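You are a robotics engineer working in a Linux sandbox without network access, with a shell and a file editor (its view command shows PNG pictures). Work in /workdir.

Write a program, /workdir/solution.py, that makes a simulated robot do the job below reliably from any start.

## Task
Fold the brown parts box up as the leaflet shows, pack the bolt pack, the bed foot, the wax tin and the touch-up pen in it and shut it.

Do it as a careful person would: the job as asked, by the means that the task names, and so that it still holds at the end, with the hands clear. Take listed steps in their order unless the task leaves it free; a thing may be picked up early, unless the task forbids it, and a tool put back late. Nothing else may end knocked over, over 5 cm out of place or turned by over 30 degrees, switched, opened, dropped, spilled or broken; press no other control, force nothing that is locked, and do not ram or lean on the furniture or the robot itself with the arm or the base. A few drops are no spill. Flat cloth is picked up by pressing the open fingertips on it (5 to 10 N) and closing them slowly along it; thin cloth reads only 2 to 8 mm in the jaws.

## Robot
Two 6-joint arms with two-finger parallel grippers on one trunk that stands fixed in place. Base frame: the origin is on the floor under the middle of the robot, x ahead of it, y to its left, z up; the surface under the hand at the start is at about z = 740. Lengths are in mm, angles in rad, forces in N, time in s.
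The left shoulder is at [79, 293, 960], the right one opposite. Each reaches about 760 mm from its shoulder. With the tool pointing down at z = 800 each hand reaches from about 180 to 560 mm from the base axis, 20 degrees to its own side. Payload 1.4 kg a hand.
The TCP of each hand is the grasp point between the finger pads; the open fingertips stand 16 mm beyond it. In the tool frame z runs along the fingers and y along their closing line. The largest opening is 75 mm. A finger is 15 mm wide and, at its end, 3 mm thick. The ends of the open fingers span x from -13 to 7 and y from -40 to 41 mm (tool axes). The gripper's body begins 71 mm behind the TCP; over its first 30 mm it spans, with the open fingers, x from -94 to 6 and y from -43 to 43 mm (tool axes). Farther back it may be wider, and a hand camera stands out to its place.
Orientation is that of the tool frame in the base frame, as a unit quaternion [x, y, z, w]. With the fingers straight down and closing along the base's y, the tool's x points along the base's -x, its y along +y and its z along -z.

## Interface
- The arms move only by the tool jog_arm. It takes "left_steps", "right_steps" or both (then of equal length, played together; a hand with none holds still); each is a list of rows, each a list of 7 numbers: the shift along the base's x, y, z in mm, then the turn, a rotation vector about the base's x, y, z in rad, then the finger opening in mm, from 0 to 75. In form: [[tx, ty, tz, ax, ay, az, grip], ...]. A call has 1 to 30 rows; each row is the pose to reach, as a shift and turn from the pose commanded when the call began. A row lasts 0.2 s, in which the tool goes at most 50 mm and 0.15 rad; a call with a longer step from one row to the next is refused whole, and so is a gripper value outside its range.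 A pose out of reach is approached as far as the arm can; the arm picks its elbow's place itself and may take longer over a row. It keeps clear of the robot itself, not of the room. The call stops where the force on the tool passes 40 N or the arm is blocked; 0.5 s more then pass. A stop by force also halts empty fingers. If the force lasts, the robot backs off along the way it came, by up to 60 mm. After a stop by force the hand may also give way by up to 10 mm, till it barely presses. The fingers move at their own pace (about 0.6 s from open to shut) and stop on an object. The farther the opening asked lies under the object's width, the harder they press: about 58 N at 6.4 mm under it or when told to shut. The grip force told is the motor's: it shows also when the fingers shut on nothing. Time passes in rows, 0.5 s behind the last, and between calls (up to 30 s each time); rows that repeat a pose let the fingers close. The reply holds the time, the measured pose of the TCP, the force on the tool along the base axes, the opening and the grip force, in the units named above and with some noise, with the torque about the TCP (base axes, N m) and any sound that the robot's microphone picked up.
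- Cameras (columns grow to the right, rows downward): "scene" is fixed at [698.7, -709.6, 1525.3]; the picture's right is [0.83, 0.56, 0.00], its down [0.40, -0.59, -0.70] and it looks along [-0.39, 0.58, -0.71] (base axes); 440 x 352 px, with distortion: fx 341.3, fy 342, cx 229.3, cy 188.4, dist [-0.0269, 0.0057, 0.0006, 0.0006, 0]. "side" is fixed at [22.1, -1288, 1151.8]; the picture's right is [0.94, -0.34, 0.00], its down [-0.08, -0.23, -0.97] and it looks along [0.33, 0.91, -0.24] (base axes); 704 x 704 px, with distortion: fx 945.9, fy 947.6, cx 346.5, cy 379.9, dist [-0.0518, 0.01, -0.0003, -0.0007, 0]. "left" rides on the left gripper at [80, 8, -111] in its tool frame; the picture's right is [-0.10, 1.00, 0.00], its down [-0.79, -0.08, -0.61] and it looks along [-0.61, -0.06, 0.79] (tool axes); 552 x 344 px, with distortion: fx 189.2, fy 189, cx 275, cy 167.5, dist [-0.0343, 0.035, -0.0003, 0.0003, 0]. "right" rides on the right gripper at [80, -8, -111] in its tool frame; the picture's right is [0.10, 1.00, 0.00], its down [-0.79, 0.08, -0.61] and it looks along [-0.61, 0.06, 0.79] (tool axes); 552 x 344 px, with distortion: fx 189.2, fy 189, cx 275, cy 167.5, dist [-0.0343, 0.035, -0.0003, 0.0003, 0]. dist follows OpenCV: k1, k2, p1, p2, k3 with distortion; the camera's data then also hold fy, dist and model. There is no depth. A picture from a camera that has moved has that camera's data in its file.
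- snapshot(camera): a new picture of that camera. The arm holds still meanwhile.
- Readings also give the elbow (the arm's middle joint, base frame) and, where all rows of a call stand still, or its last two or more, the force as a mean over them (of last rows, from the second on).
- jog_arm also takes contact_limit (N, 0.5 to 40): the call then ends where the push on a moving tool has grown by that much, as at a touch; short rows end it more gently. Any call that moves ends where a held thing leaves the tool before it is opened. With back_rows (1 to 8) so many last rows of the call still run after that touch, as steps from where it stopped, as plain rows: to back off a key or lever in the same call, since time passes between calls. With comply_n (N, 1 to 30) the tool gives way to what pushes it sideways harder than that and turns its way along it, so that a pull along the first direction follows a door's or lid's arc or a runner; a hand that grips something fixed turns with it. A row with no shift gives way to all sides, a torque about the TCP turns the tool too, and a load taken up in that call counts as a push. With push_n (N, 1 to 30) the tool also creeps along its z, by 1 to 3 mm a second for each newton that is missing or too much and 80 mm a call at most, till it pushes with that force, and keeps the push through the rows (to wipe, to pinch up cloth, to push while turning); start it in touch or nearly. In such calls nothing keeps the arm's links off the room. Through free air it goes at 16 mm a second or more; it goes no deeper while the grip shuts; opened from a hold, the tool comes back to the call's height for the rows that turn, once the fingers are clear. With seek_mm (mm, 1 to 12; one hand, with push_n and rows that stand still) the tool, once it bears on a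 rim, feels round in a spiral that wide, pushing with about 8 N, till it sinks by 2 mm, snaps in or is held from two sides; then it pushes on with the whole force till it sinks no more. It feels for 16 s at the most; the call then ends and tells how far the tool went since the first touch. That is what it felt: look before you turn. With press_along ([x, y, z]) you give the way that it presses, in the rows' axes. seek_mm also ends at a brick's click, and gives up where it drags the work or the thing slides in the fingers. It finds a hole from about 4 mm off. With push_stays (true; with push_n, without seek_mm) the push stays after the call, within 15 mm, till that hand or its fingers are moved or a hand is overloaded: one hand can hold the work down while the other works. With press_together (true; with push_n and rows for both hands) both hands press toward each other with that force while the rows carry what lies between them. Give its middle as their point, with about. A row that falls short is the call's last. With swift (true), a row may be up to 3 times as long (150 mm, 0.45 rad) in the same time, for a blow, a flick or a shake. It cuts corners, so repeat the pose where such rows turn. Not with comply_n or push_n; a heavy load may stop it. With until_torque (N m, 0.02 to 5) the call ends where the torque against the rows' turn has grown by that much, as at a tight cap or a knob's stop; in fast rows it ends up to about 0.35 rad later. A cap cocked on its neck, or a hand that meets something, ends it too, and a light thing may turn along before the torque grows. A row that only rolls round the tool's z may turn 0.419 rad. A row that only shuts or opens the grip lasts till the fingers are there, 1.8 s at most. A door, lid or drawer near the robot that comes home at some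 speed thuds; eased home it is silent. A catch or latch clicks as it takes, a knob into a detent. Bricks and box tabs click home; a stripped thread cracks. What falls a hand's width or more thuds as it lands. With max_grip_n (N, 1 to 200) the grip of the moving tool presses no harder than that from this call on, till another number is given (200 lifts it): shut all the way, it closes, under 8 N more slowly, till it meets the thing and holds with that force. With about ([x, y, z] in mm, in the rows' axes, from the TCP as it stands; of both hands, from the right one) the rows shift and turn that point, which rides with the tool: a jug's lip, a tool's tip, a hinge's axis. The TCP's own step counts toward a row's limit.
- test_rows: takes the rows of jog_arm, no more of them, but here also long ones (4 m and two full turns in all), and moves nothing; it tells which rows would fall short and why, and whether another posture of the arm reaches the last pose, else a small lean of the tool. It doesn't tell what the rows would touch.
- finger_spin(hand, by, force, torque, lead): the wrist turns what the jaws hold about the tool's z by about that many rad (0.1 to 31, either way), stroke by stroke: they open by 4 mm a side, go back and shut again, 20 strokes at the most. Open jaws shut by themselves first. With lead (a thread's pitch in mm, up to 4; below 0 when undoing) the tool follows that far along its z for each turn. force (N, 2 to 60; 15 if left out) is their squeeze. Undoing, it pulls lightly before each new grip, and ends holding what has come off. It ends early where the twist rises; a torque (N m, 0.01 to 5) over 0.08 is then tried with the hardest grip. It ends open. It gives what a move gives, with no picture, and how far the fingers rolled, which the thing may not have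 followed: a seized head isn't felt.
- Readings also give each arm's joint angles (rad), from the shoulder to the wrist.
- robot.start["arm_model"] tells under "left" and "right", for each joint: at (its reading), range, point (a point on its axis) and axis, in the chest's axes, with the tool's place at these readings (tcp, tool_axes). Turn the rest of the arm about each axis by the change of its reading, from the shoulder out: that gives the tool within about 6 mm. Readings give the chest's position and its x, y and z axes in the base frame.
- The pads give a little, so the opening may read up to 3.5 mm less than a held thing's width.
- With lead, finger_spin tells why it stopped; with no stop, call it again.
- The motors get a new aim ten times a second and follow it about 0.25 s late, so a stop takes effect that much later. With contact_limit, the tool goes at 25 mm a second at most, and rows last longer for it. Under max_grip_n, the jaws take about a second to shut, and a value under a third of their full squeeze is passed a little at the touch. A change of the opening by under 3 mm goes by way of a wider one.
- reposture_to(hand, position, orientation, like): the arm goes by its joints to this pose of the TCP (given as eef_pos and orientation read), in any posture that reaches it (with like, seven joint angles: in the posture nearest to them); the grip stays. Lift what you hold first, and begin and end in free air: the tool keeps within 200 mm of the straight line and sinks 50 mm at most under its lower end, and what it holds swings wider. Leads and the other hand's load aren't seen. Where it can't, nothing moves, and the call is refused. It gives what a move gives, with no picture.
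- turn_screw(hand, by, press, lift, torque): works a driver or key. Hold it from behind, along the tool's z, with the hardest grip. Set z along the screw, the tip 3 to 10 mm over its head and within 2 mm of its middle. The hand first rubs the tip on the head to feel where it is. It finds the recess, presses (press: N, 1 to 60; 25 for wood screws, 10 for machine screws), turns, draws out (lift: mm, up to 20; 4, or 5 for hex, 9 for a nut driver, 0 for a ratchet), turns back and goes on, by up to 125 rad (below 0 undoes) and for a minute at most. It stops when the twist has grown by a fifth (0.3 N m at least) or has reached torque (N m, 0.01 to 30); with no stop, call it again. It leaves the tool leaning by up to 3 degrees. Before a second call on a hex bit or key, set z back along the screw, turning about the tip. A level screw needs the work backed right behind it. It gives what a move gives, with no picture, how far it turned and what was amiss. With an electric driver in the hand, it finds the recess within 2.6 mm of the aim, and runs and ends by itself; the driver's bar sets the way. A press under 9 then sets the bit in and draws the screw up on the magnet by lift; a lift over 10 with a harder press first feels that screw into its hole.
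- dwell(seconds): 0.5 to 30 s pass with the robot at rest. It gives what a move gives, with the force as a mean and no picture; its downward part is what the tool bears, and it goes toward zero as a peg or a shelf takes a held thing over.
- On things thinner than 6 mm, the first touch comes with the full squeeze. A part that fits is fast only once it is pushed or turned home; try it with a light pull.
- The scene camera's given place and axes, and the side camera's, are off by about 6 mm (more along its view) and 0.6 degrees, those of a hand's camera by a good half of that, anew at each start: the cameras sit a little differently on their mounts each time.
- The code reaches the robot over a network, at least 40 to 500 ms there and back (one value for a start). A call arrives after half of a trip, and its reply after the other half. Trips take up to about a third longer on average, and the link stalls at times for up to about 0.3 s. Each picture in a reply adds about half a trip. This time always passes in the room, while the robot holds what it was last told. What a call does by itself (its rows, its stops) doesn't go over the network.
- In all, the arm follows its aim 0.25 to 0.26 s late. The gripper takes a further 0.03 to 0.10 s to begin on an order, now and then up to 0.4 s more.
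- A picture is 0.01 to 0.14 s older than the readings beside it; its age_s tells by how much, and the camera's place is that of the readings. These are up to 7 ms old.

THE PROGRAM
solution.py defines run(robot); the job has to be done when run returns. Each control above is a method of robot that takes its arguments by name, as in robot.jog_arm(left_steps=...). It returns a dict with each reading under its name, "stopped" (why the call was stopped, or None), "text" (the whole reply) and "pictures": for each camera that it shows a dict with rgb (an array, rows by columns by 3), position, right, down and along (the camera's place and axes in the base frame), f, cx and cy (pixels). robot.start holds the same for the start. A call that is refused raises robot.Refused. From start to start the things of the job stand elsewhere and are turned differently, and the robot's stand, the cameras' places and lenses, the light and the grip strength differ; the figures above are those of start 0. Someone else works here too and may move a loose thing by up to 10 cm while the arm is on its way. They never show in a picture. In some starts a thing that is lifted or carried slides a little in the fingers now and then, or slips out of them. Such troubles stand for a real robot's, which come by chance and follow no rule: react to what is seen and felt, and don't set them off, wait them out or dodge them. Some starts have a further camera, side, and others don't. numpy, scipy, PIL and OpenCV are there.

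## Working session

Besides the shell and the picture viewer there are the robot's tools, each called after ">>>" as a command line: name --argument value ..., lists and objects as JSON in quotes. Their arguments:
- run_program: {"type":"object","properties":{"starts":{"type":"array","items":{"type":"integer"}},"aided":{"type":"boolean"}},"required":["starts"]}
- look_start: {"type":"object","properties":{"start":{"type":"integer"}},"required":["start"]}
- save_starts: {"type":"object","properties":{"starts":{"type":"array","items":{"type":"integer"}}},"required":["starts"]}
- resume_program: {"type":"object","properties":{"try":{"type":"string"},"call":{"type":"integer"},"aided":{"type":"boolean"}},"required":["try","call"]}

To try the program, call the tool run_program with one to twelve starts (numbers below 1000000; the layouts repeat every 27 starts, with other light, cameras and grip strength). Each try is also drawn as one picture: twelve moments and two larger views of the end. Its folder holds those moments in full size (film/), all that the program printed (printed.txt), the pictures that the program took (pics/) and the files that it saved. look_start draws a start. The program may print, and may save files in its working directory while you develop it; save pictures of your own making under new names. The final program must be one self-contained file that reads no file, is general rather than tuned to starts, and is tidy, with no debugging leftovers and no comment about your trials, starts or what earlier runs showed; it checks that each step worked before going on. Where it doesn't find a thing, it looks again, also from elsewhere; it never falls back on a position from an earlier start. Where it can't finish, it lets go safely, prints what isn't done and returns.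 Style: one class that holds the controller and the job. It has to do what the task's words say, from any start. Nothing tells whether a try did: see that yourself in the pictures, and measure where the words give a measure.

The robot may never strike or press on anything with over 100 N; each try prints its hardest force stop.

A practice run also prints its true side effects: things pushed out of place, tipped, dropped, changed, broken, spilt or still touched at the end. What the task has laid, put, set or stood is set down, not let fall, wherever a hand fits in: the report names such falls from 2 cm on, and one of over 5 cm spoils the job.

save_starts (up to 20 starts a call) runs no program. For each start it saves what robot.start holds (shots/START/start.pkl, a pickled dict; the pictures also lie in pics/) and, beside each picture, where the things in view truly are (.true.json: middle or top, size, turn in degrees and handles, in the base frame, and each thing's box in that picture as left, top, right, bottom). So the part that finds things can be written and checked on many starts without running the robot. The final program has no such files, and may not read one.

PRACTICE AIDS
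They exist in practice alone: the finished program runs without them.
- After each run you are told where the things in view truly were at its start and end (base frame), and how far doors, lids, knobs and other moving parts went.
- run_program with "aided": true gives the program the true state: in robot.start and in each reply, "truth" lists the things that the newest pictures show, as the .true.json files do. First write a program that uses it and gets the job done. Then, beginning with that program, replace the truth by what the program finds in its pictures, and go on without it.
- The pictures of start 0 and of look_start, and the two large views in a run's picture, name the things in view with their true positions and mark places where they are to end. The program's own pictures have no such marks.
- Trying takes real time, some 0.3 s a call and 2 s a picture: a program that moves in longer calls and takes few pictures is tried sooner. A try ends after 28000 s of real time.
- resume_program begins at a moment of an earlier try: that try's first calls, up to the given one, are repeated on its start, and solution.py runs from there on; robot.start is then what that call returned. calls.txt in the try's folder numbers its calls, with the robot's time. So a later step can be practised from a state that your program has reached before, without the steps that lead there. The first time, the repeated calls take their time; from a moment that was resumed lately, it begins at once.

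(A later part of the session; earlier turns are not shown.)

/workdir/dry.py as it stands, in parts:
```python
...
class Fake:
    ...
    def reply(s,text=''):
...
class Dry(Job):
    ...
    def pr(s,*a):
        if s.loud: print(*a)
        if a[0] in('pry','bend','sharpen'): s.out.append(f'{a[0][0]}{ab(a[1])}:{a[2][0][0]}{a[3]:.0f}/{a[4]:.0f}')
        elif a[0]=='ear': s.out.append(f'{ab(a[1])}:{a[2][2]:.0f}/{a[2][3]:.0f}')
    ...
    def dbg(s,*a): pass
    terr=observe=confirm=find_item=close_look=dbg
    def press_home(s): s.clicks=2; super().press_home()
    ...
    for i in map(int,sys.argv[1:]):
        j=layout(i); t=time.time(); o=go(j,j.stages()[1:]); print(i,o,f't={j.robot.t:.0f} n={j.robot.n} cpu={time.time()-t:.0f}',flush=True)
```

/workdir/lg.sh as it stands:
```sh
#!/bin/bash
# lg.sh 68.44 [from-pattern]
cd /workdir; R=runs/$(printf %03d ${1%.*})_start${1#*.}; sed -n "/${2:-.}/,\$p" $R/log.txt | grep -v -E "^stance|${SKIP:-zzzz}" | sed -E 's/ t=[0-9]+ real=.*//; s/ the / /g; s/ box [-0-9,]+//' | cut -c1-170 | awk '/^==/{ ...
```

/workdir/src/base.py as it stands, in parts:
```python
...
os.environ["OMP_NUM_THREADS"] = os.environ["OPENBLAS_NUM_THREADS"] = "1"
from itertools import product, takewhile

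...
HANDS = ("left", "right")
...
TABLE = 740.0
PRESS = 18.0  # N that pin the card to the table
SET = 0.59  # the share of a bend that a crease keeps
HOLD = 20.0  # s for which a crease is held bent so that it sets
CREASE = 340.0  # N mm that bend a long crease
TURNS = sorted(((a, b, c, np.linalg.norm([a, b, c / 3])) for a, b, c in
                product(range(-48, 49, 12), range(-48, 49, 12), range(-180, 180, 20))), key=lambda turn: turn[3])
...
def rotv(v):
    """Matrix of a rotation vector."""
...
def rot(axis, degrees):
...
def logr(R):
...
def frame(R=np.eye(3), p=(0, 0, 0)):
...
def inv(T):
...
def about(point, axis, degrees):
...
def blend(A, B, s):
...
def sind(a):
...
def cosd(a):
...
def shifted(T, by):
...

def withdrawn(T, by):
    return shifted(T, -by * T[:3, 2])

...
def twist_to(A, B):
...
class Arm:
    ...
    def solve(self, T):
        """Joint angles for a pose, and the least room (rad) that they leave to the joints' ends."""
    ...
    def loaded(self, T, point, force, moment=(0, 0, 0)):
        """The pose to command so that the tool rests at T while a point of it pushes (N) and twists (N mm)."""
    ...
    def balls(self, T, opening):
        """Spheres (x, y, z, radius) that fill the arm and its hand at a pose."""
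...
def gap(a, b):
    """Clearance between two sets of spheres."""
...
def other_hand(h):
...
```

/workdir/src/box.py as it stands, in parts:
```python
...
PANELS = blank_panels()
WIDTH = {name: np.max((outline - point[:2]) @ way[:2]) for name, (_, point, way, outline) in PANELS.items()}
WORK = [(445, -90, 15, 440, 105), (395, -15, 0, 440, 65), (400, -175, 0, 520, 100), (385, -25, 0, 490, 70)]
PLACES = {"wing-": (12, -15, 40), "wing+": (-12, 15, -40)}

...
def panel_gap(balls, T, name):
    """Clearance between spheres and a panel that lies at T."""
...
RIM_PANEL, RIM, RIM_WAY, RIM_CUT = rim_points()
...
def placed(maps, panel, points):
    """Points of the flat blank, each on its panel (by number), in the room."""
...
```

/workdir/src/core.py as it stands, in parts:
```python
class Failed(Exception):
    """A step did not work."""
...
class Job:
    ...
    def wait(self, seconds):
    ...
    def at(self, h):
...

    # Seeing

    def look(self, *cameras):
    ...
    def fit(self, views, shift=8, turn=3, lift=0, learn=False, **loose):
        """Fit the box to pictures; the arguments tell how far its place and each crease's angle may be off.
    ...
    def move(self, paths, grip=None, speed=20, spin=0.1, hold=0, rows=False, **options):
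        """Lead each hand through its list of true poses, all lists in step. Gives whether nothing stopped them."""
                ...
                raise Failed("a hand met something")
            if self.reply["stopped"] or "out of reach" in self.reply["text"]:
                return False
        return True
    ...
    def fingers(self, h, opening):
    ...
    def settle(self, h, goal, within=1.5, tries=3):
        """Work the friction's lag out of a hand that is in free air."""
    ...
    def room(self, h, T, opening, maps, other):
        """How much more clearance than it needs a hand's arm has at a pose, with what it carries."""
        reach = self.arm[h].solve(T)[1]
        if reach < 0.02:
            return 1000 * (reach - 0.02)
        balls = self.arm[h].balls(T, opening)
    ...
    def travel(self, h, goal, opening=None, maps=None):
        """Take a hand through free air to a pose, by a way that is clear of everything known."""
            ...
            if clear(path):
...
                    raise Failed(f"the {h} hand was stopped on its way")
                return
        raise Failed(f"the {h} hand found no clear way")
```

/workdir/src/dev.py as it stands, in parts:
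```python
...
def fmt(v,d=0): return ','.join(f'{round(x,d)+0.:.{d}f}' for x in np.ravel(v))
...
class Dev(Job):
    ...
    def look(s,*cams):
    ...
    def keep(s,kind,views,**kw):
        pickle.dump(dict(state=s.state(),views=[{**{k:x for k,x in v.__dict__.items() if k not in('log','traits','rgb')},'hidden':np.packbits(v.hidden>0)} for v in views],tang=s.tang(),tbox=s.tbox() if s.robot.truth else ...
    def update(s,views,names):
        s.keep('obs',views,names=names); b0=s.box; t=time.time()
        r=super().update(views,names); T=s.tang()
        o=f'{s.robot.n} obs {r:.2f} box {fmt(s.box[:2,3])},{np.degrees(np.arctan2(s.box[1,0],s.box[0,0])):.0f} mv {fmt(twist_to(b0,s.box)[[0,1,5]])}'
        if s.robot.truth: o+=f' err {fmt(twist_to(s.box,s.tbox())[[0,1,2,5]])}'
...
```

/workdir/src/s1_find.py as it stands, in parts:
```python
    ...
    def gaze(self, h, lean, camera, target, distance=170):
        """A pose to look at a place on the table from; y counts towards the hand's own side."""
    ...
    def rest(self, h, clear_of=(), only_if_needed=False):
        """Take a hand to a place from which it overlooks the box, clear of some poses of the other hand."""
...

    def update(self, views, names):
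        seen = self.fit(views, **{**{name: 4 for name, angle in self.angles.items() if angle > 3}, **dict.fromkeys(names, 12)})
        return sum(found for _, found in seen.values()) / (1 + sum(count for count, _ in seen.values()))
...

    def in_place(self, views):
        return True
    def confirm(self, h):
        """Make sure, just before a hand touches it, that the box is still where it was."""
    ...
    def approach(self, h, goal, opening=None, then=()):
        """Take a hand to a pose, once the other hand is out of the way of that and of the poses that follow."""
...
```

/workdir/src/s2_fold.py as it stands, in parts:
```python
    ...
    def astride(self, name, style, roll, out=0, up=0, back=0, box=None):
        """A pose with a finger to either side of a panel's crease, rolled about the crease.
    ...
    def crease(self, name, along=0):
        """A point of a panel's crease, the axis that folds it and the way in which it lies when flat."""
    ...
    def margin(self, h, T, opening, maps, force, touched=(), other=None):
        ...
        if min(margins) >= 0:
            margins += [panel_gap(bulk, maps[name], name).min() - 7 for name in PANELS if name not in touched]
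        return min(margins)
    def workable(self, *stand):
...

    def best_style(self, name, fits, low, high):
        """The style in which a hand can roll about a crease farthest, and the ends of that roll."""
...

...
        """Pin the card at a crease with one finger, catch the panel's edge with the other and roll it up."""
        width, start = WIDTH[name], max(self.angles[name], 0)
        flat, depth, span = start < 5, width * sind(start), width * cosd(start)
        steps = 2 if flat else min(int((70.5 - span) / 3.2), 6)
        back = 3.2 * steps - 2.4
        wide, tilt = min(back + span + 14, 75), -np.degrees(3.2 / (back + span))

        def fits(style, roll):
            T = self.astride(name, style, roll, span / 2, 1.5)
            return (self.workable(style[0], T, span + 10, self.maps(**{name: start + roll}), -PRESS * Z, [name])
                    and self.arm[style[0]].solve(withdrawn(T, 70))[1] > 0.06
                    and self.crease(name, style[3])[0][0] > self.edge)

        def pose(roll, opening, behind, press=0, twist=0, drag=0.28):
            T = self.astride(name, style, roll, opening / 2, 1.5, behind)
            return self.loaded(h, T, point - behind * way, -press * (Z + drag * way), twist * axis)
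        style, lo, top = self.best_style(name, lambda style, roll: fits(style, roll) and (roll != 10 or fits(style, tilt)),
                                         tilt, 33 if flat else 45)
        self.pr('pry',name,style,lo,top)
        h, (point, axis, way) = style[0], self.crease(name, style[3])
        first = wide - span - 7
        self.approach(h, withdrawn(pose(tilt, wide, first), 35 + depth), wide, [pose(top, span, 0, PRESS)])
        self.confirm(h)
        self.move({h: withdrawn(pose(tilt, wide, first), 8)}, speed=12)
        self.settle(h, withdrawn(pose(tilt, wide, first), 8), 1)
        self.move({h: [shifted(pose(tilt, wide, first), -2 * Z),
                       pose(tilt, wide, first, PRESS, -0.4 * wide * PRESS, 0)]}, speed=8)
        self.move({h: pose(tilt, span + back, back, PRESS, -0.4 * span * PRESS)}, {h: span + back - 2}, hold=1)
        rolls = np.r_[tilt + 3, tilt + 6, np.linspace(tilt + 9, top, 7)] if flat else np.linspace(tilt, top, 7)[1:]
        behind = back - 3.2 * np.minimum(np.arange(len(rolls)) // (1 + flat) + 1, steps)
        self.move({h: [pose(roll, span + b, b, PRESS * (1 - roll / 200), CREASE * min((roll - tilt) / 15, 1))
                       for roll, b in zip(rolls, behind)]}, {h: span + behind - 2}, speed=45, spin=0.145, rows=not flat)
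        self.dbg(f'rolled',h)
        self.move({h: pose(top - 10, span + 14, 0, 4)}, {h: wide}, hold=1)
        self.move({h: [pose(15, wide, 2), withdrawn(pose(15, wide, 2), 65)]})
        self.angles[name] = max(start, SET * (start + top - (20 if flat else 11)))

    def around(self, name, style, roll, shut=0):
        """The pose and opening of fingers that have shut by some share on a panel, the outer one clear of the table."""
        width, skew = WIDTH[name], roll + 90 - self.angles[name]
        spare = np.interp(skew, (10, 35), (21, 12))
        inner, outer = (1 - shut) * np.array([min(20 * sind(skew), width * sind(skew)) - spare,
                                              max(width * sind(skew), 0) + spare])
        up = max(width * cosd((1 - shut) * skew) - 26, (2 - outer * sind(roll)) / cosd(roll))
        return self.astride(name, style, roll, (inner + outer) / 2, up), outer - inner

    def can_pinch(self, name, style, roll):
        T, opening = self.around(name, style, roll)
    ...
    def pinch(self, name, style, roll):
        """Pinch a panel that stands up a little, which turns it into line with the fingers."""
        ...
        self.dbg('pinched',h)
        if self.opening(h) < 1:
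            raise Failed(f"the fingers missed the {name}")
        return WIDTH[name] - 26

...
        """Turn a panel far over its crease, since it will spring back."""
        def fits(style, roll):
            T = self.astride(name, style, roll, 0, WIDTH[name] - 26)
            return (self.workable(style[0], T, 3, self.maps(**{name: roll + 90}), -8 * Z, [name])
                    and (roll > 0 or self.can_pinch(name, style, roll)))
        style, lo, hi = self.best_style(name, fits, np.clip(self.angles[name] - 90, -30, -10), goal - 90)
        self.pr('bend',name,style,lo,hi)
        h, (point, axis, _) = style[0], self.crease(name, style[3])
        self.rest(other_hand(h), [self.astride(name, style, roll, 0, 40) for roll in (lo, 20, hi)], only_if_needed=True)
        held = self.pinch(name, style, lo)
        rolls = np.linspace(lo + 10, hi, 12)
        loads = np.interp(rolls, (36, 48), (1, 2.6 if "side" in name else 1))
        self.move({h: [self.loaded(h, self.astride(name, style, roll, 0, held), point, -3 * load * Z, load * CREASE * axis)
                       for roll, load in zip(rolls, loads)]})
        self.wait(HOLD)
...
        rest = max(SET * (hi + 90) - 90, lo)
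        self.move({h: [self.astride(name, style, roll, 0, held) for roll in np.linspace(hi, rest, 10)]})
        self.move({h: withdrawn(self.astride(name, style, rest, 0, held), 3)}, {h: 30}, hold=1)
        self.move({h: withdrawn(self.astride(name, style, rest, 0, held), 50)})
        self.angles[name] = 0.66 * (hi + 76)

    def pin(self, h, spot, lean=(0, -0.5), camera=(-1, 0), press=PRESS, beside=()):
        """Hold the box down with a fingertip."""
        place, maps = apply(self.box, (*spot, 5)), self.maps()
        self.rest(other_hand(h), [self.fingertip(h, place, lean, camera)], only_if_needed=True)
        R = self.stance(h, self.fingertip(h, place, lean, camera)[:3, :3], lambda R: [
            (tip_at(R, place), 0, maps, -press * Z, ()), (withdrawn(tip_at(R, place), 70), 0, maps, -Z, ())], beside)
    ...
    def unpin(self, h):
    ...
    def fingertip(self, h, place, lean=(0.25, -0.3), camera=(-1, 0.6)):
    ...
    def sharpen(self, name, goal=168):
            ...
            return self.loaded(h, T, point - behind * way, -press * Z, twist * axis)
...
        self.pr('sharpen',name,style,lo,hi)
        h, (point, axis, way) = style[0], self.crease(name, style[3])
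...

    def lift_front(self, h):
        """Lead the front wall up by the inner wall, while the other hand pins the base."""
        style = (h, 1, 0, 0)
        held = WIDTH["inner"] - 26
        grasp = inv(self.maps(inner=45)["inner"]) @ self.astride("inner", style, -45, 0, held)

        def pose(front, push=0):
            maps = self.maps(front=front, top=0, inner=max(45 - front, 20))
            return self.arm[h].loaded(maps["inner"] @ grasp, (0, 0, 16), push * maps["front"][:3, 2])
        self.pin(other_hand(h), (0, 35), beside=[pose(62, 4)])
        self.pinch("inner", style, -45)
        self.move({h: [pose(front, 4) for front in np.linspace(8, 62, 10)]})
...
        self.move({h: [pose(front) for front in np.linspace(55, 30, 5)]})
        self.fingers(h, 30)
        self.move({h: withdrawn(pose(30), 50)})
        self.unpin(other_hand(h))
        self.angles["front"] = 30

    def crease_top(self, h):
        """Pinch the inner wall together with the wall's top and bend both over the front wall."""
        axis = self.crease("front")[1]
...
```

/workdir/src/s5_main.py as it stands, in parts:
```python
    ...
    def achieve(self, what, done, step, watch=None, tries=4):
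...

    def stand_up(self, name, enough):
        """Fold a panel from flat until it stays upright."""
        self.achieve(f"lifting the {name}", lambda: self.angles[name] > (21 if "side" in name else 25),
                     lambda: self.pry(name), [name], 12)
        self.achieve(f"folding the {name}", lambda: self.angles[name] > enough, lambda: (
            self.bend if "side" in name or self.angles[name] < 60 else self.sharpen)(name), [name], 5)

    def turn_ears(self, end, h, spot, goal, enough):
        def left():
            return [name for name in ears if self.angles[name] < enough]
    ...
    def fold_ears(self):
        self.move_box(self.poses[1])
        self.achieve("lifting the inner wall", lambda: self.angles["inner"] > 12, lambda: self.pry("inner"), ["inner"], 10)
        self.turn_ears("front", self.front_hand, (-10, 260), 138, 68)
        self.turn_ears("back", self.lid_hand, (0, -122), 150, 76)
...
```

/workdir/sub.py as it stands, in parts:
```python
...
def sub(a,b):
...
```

```bash
cd /workdir
python3 - <<'E'
from sub import *
sub("from itertools import product, takewhile","from contextlib import contextmanager\nfrom itertools import product, takewhile")
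sub('PLACES = {"wing-": (12, -15, 40), "wing+": (-12, 15, -40)}','''PLACES = {"wing-": (12, -15, 40), "wing+": (-12, 15, -40), "front ear+": (4,), "front ear-": (-4,), "inner": (0,),
          "front": (20, 0, 45)}
HANDLES = {"side+": "front ear+", "side-": "front ear-", "inner": "side+"}
WALL = ("front", "top", "inner", "front ear+", "front ear-")''')
sub('''    # Seeing
''','''    @contextmanager
    def supposing(self, box, **angles):
        """Plan for a while as if the box lay otherwise."""
        before = self.box, self.angles
        self.box, self.angles = box, {**self.angles, **angles}
        try:
            yield
        finally:
            self.box, self.angles = before

    # Seeing
''')
sub('''            if self.reply["stopped"] or "out of reach" in self.reply["text"]:
''','''            if self.reply["stopped"]:
''')
sub('''                if not self.move({h: path[:-1] + [goal]}, {h: opening}, speed=30 if self.carried else 45, spin=0.14):
                    raise Failed(f"the {h} hand was stopped on its way")
''','''                if not self.move({h: path[:-1] + [goal]}, {h: opening}, speed=30 if self.carried else 45, spin=0.14):
                    raise Failed(f"the {h} hand lost its hold")
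                if np.linalg.norm(twist_to(self.at(h), ends[1])) > 30:
                    raise Failed(f"the {h} hand fell short")
''')
sub('''        if reach < 0.02:
            return 1000 * (reach - 0.02)''','''        if reach < 0.05:
            return 300 * (reach - 0.05)''')
sub('''            margins += [panel_gap(bulk, maps[name], name).min() - 7 for name in PANELS if name not in touched]''','''            touched = WALL if "front" in touched else touched
            margins += [panel_gap(bulk, maps[name], name).min() - 7 for name in PANELS if name not in touched]''')
put('best_style','''    def styles(self, name, hands=HANDS):
        """All ways to stand astride a panel, each with a cost."""
        places = PLACES.get(name, (0, -45, 45))
        liked = places[self.attempt % len(places)]
        return [(abs(style[2]) / 6 + abs(style[3] - liked) / 30, style)
                for style in product(hands, (1, -1), (0, -15, 15, -30, 30, -45, 45), places)]

    def ranked(self, name, fits, high, hands=HANDS):
        """The styles in which a hand can roll about a crease and how far each gets, the best first."""
        options = []
        for cost, style in self.styles(name, hands):
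            rolls = list(takewhile(lambda roll: fits(style, roll), np.linspace(10, high, 13)))
            if rolls:
                options.append((cost - rolls[-1], style, rolls[-1]))
        if not options:
            raise Failed(f"no hand can reach the {name}")
        return [option[1:] for option in sorted(options)]
''')
put('pry','''    def pry(self, name):
        """Pin the card at an ear's crease with one finger, catch the ear's end with the other and roll it up."""
        width, start, press = WIDTH[name], max(self.angles[name], 0), (15, 18, 13)[self.attempt % 3]
        flat, depth, span = start < 7, width * sind(start), width * cosd(start)
        steps = 3
        back = 3.2 * steps - 3.6
        tilt = -np.degrees(3.2 / (back + span))

        def fits(style, roll):
            T = self.astride(name, style, roll, span / 2, 1.5)
            return (abs(style[2]) < 20 and (roll != 10 or fits(style, tilt))
                    and self.workable(style[0], T, span + 10, self.maps(**{name: start + roll}), -12 * Z, [name])
                    and self.arm[style[0]].solve(withdrawn(T, 70))[1] > 0.06)

        def pose(roll, opening, behind, force=0, twist=0, drag=0.15):
            T = self.astride(name, style, roll, opening / 2, 1.5, behind)
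            return self.loaded(h, T, point - behind * way, -force * (Z + drag * way), twist * axis)
        style, top = self.ranked(name, fits, 42)[0]
        self.pr('pry',name,style,round(tilt),round(top))
        h, (point, axis, way) = style[0], self.crease(name, style[3])
        first = 75 - span - 7
        self.approach(h, withdrawn(pose(tilt, 75, first), 35 + depth), 75, [pose(top, span, 0, press)])
        self.confirm(h)
        self.move({h: withdrawn(pose(tilt, 75, first), 8)}, speed=12)
        self.settle(h, withdrawn(pose(tilt, 75, first), 8), 1)
        self.move({h: [shifted(pose(tilt, 75, first), -2 * Z), pose(tilt, 75, first, press, -20 * press, 0)]}, speed=8)
        self.move({h: pose(tilt, span + back, back, press, -15 * press)}, {h: span + back - 2}, hold=1)
        rolls = np.r_[tilt + 3, tilt + 6, np.linspace(tilt + 10, top, 7)]
        behind = back - 3.2 * np.minimum(np.arange(len(rolls)) // 2 + 1, steps)
        self.move({h: [pose(roll, span + b, b, press * (1 - roll / 130), EAR * min((roll - tilt) / 15, 1), 0.15 - roll / 200)
                       for roll, b in zip(rolls, behind)]}, {h: span + behind - 2}, speed=45, spin=0.145)
        self.dbg('rolled',h)
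        self.wait(4)
        self.move({h: pose(top - 10, span + 14, 0, 4)}, {h: 75}, hold=1)
        self.move({h: [pose(15, 75, 2), withdrawn(pose(15, 75, 2), 65)]})
        self.angles[name] = max(start, SET * (start + top - (20 if flat else 11)))
''')
put('around','''    def around(self, name, style, roll, shut=0):
        """The pose and opening of fingers that have shut by some share on a panel, the outer one clear of the table."""
        width, skew = WIDTH[name], roll + 90 - self.angles[name]
        aloft = self.crease(name)[0][2] > TABLE + 20
        spare = 21 if aloft else np.interp(skew, (10, 35), (21, 12))
        inner, outer = (1 - shut) * np.array([min(20 * sind(skew), width * sind(skew)) - spare,
                                              max(width * sind(skew), 0) + spare])
        up = max(width * cosd((1 - shut) * skew) - 26, 8 if aloft else (2 - outer * sind(roll)) / cosd(roll))
        return self.astride(name, style, roll, (inner + outer) / 2, up), min(outer - inner, 75)
''')
sub('''        if self.opening(h) < 1:
            raise Failed(f"the fingers missed the {name}")
        return WIDTH[name] - 26
''','''        if not 1 < self.opening(h) < 15:
            raise Failed(f"the fingers missed the {name}")
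        self.angles[name] = roll + 90

    def held(self, name, style, roll, box=None):
        """The pose of a hand that pinches a panel."""
        return self.astride(name, style, roll, 0, WIDTH[name] - 26, box=box)

    def can_hold(self, name, style, roll, box=None, press=1):
        return self.workable(style[0], self.held(name, style, roll, box), 3, self.maps(box, **{name: roll + 90}),
                             -press * Z, [name])

    def tipped(self, name, tilt):
        """The box's pose when it is tipped so that a panel rises while the opposite edge stays on the table."""
        axis = self.crease("side+" if name == "inner" else name)[1]
        rim = placed(self.maps(), RIM_PANEL, RIM)
        pivot = rim[np.argmin(rim @ rot(axis, tilt)[2])]
        if pivot[0] < self.edge and axis[1] < -0.7:
            pivot, axis = np.array([self.edge, 0, TABLE]), -Y
        return about(pivot, axis, tilt) @ self.box

    def plan_hand_over(self, name, handle, options):
        """How one hand can tip the box by a handle so that the other can pinch a flat panel in one of some styles."""
        holds = {}

        def holders(tilt):
            if tilt not in holds:
                rolls = (-30, -20, -10) if "ear" in handle else (self.angles[handle] - 90,)
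                holds[tilt] = [(cost - roll / 10, style, roll) for (cost, style), roll in product(self.styles(handle), rolls)
                               if all(self.can_hold(handle, style, roll, self.tipped(name, t)) for t in (tilt, 0))
                               and self.can_pinch(handle, style, roll) and abs(style[2]) < (20 if "ear" in handle else 50)]
            return holds[tilt]
        for (style, high), (tilt, roll) in product(options, TILTS):
            aloft, h = self.tipped(name, tilt), style[0]
            with self.supposing(aloft):
                if self.crease(name)[0][2] < TABLE + 38 or not self.can_pinch(name, style, roll):
                    continue
                T, opening = self.around(name, style, roll)
            landing = [(self.tipped(name, tilt * (1 - s)), roll + s * (LANDING.get(name, 10) - roll)) for s in (0, 0.5, 1)]
            if not all(self.can_hold(name, style, roll, box) for box, roll in landing):
                continue
            taker = np.vstack([self.arm[h].balls(withdrawn(T, by), opening) for by in (0, 55)])
            fitting = [(cost - min(room, 70) / 3, hold, lean) for cost, hold, lean in holders(tilt) if hold[0] != h
                       and (room := gap(taker, self.arm[hold[0]].balls(self.held(handle, hold, lean, aloft), 30))) > 38]
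            if fitting:
                return style, roll, high, tilt, *min(fitting)[1:]
        raise Failed(f"the hands have no room to pass the {name}")

    def hand_over(self, name, options):
        """Tip the box up with one hand, pinch a flat panel in the air with the other and lay the box down again."""
        handle = HANDLES.get(name, "front")
        style, roll, high, tilt, hold, lean = self.plan_hand_over(name, handle, options)
        self.pr('bend',name,style,roll,round(high),'tilt',tilt,hold,round(lean))
        h, o, before, landed = style[0], hold[0], self.angles[handle], LANDING.get(name, 10)
        boxes = [self.tipped(name, t) for t in np.linspace(0, tilt, 6)]
        path = [self.held(handle, hold, lean, box) for box in boxes]
        with self.supposing(boxes[-1]):
            self.rest(h, path[::5], only_if_needed=True, via=self.maps(boxes[0]))
        self.pinch(handle, hold, lean)
        try:
            self.move({o: path})
            self.box = boxes[-1]
            self.observe_aloft()
            self.pinch(name, style, roll)
        except Failed:
            self.draw_back(h)
            self.box = boxes[0]
            self.move({o: path[::-1]})
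            raise
        self.fingers(o, 40)
        self.move({o: withdrawn(path[-1], 55)})
        self.angles[handle], slip = before, inv(boxes[-1]) @ self.box
        try:
            self.rest(o, [self.at(h), *(self.held(name, style, r, boxes[0]) for r in (landed, high))], only_if_needed=True)
        finally:
            boxes = [box @ blend(level(slip), slip, s) for box, s in zip(boxes, np.linspace(0, 1, 6))]
            self.box, self.angles[name] = boxes[0], landed + 90
            self.move({h: [self.held(name, style, r, box) for r, box in zip(np.linspace(roll, landed, 6), boxes[::-1])]})
        return style, landed, high
''')
put('bend','''    def bend(self, name, goal=152):
        """Turn a panel far over its crease and hold it there, since it will spring back."""
        options = self.ranked(name, lambda style, roll: self.can_hold(name, style, roll, press=8), goal - 90)
        if self.angles[name] < 25:
            style, lo, hi = self.hand_over(name, options)
        else:
            lo = min(self.angles[name] - 55, 0)
            style, hi = next((option for option in options if self.can_pinch(name, option[0], lo)), options[0])
            self.pr('bend',name,style,round(lo),round(hi))
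            self.rest(other_hand(style[0]), [self.held(name, style, roll) for roll in (lo, 20, hi)], only_if_needed=True)
            self.pinch(name, style, lo)
        h, (point, axis, _) = style[0], self.crease(name, style[3])
        rolls = np.linspace(lo + 5, hi, 12)
        loads = np.interp(rolls, (36, 48), (1, 2.6 if "side" in name else 1))
        self.move({h: [self.loaded(h, self.held(name, style, roll), point, -3 * load * Z, load * CREASE * axis)
                       for roll, load in zip(rolls, loads)]})
        self.wait(HOLD)
        self.dbg('held',h)
        self.angles[name] = 0.66 * (hi + 76)
        path = [self.held(name, style, roll) for roll in np.linspace(hi, max(self.angles[name] - 90, 5), 10)]
        self.move({h: path})
        self.move({h: withdrawn(path[-1], 3)}, {h: 36}, hold=1)
        self.move({h: withdrawn(path[-1], 50)})
''')
put('lift_front','''    def lift_front(self, h):
        """Lead the front wall up by the inner wall, while the other hand pins the base."""
        style = (h, 1, 0, 0)
        grasp = inv(self.maps(inner=45)["inner"]) @ self.held("inner", style, -45)

        def pose(front, push=0):
            maps = self.maps(front=front, top=0, inner=max(45 - front, 20))
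            return self.arm[h].loaded(maps["inner"] @ grasp, (0, 0, 16), push * maps["front"][:3, 2])
        if self.angles["front"] + self.angles["top"] + self.angles["inner"] < 25:
            self.hand_over("inner", [(style, -45)])
        else:
            self.pinch("inner", style, -45)
        self.pin(other_hand(h), (0, 35), beside=[pose(62, 4)], make_way=False)
        self.move({h: [pose(front, 4) for front in np.linspace(8, 62, 10)]})
        self.dbg('lifted',h)
        self.move({h: [pose(front) for front in np.linspace(55, 30, 5)]})
        self.fingers(h, 30)
        self.move({h: withdrawn(pose(30), 50)})
        self.unpin(other_hand(h))
        self.angles.update(front=28, inner=20)
''')
sub("press=PRESS, beside=()):","press=PRESS, beside=(), make_way=True):")
sub("        self.rest(other_hand(h), [self.fingertip(h, place, lean, camera)], only_if_needed=True)\n","        if make_way:\n            self.rest(other_hand(h), [self.fingertip(h, place, lean, camera)], only_if_needed=True)\n")
sub('''        style, lo, hi = self.best_style(name, fits, 0, top)
        self.pr('sharpen',name,style,lo,hi)''','''        style, hi = self.ranked(name, lambda style, roll: fits(style, roll) and (roll != 10 or fits(style, 0)), top)[0]
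        self.pr('sharpen',name,style,0,round(hi))''')
sub("CREASE = 340.0  # N mm that bend a long crease\n","CREASE, EAR = 340.0, 100.0  # N mm that bend a long crease, and that of an ear\n")
sub("WALL = (",'''TILTS = [(25, -55), (35, -55), (15, -55), (25, -45), (35, -45), (15, -45), (45, -50), (8, -45)]
LANDING = {"inner": -45}
WALL = (''')
sub('''def withdrawn(T, by):''','''def level(T):
    """Only that part of a move which slides along the table."""
    return frame(rotv(logr(T[:3, :3]) * Z), T[:3, 3] * (1, 1, 0))


def withdrawn(T, by):''')
put('rest','''    def rest(self, h, clear_of=(), only_if_needed=False, via=None):
        """Take a hand to a place from which it overlooks the box, clear of some poses of the other hand."""
        o, maps = other_hand(h), self.box is not None and self.maps()
        other = np.vstack([self.arm[o].balls(T, 75) for T in (self.at(o), *clear_of)])
        if only_if_needed and self.room(h, self.at(h), self.opening(h), maps, other + (0, 0, 0, 22)) > 0:
            return
        places = [self.gaze(h, *place) for place in (
            ((0.15, -0.5), (-1, 1), (400, 130), 250), ((0.15, -0.5), (-1, 0), (400, 130), 250),
            ((0.1, -0.4), (-1, 0.3), (340, 200), 250), ((0.3, -0.3), (-1, 0), (340, 230), 290),
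            ((0.1, -0.4), (-1, 0), (340, 260), 230), ((0.2, -0.1), (-1, 0), (290, 300), 270),
            ((0.1, -0.1), (-1, -0.3), (250, 350), 200), ((0.6, -0.2), (-1, 0), (430, 250), 380))]
        rooms = [min(self.room(h, T, 75, maps, other), 25) for T in places]
        for index in np.argsort(np.negative(rooms), kind="stable")[:3]:
            with suppress(Failed):
                return self.travel(h, places[index], 75, via)
        raise Failed(f"the {h} hand found no place to wait")
''')
sub("import contextmanager","import contextmanager, suppress")
sub('''    def in_place(self, views):''','''    def observe_aloft(self):
        self.update(self.look(*self.fixed, *HANDS), (), 12)

    def in_place(self, views):''')
sub("    def update(self, views, names):\n        seen = self.fit(views, ","    def update(self, views, names, lift=0):\n        seen = self.fit(views, lift=lift, ")
sub("def update(s,views,names):\n        s.keep('obs',views,names=names)","def update(s,views,names,lift=0):\n        s.keep('obs',views,names=names,lift=lift)")
sub("r=super().update(views,names);","r=super().update(views,names,lift);")
sub("mv {fmt(twist_to(b0,s.box)[[0,1,5]])}'","mv {fmt(twist_to(b0,s.box)[range(6) if lift else [0,1,5]])}'")
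put('let_go','''    def draw_back(self, h):
        """Ease off, open the fingers a little and draw a hand back from whatever it touches."""
        for _ in range(2):
            T, opening = self.at(h), self.opening(h)
            if self.room(h, T, opening, self.box is not None and self.maps(), np.zeros((1, 4))) > 0:
                return
            with suppress(Failed):
                self.move({h: T}, {h: min(opening + 20, 75) * (opening > 1)}, hold=1)
                self.move({h: [withdrawn(T, 35), shifted(withdrawn(T, 55), 15 * Z)]}, speed=12)

    def let_go(self):
        for h in sorted(HANDS, key=lambda h: self.opening(h) < 1):
            self.draw_back(h)
''')
put('stand_up','''    def stand_up(self, name, enough):
        """Fold a panel from flat until it stays upright."""
        def step():
            if "side" in name and self.angles[name] < 25:
                ear = HANDLES[name]
                self.achieve(f"lifting the {ear}", lambda: self.angles[ear] > 24, lambda: self.pry(ear), [ear], 9)
            (self.bend if "side" in name or self.angles[name] < 60 else self.sharpen)(name)
        self.achieve(f"folding the {name}", lambda: self.angles[name] > enough, step, [name, *filter(None, [HANDLES.get(name)])], 5)
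''')
sub('''        self.achieve("lifting the inner wall", lambda: self.angles["inner"] > 12, lambda: self.pry("inner"), ["inner"], 10)
''','')
sub('''        self.angles[name] = 0.66 * (hi + 76)
''','''        self.angles[name] = 0.66 * (hi + 76)
        self.angles.update({ear: -8 for ear in PANELS if PANELS[ear][0] == name})
''')
E
sed -i "s/if a\[0\] in('pry','bend','sharpen'): s.out.append(f'{a\[0\]\[0\]}{ab(a\[1\])}:{a\[2\]\[0\]\[0\]}{a\[3\]:.0f}\/{a\[4\]:.0f}')/if a[0] in('pry','bend','sharpen'): s.out.append(f'{a[0][0]}{ab(a[1])}:{a[2][0][0]}{a[3]:.0f}\/{a[4]:.0f}'+(f't{a[6]}' if len(a)>5 else ''))/; s/terr=observe=/terr=observe_aloft=observe=/; s/j.stages()\[1:\])/j.stages()[1:int(os.environ.get('STOP',99))])/" dry.py
export STOP=7; timeout 550 python3 dry.py 22 8 2>&1 | tail -5 & timeout 550 python3 dry.py 26 21 2>&1 | tail -5; wait
```

```text
22  pen>480,440 pack>480,-460 foot>360,-460 pfe+:r-3/34 pfe+:r-3/34 pfe+:r-3/34 <folding the side+: the hands have no room to pass the side+> GAVE UP  t=155 n=73 cpu=16
8  pen>510,410 foot>420,-460 pfe+:r-3/23 pfe+:r-3/23 pfe+:r-3/23 pfe+:r-3/23 pfe+:r-3/23 pfe+:r-3/23 pfe+:r-3/23 pfe+:r-3/23 pfe+:r-3/23 GAVE UP lifting the front ear+ t=238 n=108 cpu=8
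26  pen>390,440 foot>480,-430 pfe+:l-3/42 pfe+:l-3/42 bs+:r-55/62t35 pfe-:l-3/42 pfe-:l-3/42 bs-:r-55/62t25 !lifting the front ear-:{'OORl'} fe+:-8/138 fe-:-3/138 be+:-8/150 be-:2/150 binner:l-55/-45t25 bw+:r-50/58t45 bw-:r-50/49t45 <folding the wing-: the left hand found no place to wait> GAVE UP  !folding the wing-:{'OORl'} t=722 n=268 cpu=19
21  pen>330,440 foot>450,-460  tin>540,380 pfe+:r-3/42 pfe+:r-3/42 bs+:l-50/62t45 pfe-:r-3/42 pfe-:r-3/42 bs-:l-55/58t25 fe+:-8/138 fe-:-3/138 be+:-8/150 be-:2/150 binner:r-55/-45t25 bw+:l-50/58t45 bw-:l-50/49t45 <folding the wing-: the right hand found no place to wait> GAVE UP  !folding the wing-:{'OORr'} t=760 n=283 cpu=24
```

```bash
cd /workdir && wc src/*.py
```

```text
   212   1235   8011 src/base.py
   158   1148   8126 src/box.py
   278   1628  13947 src/core.py
   103    491   6806 src/dev.py
    95    470   6425 src/exp.py
   139    835   7120 src/s1_find.py
   490   3403  27625 src/s2_fold.py
   139    855   7183 src/s3_lid.py
   159    989   8541 src/s4_pack.py
   119    518   5281 src/s5_main.py
   141    983   6999 src/things.py
   117    781   6057 src/view.py
  2150  13336 112121 total
```

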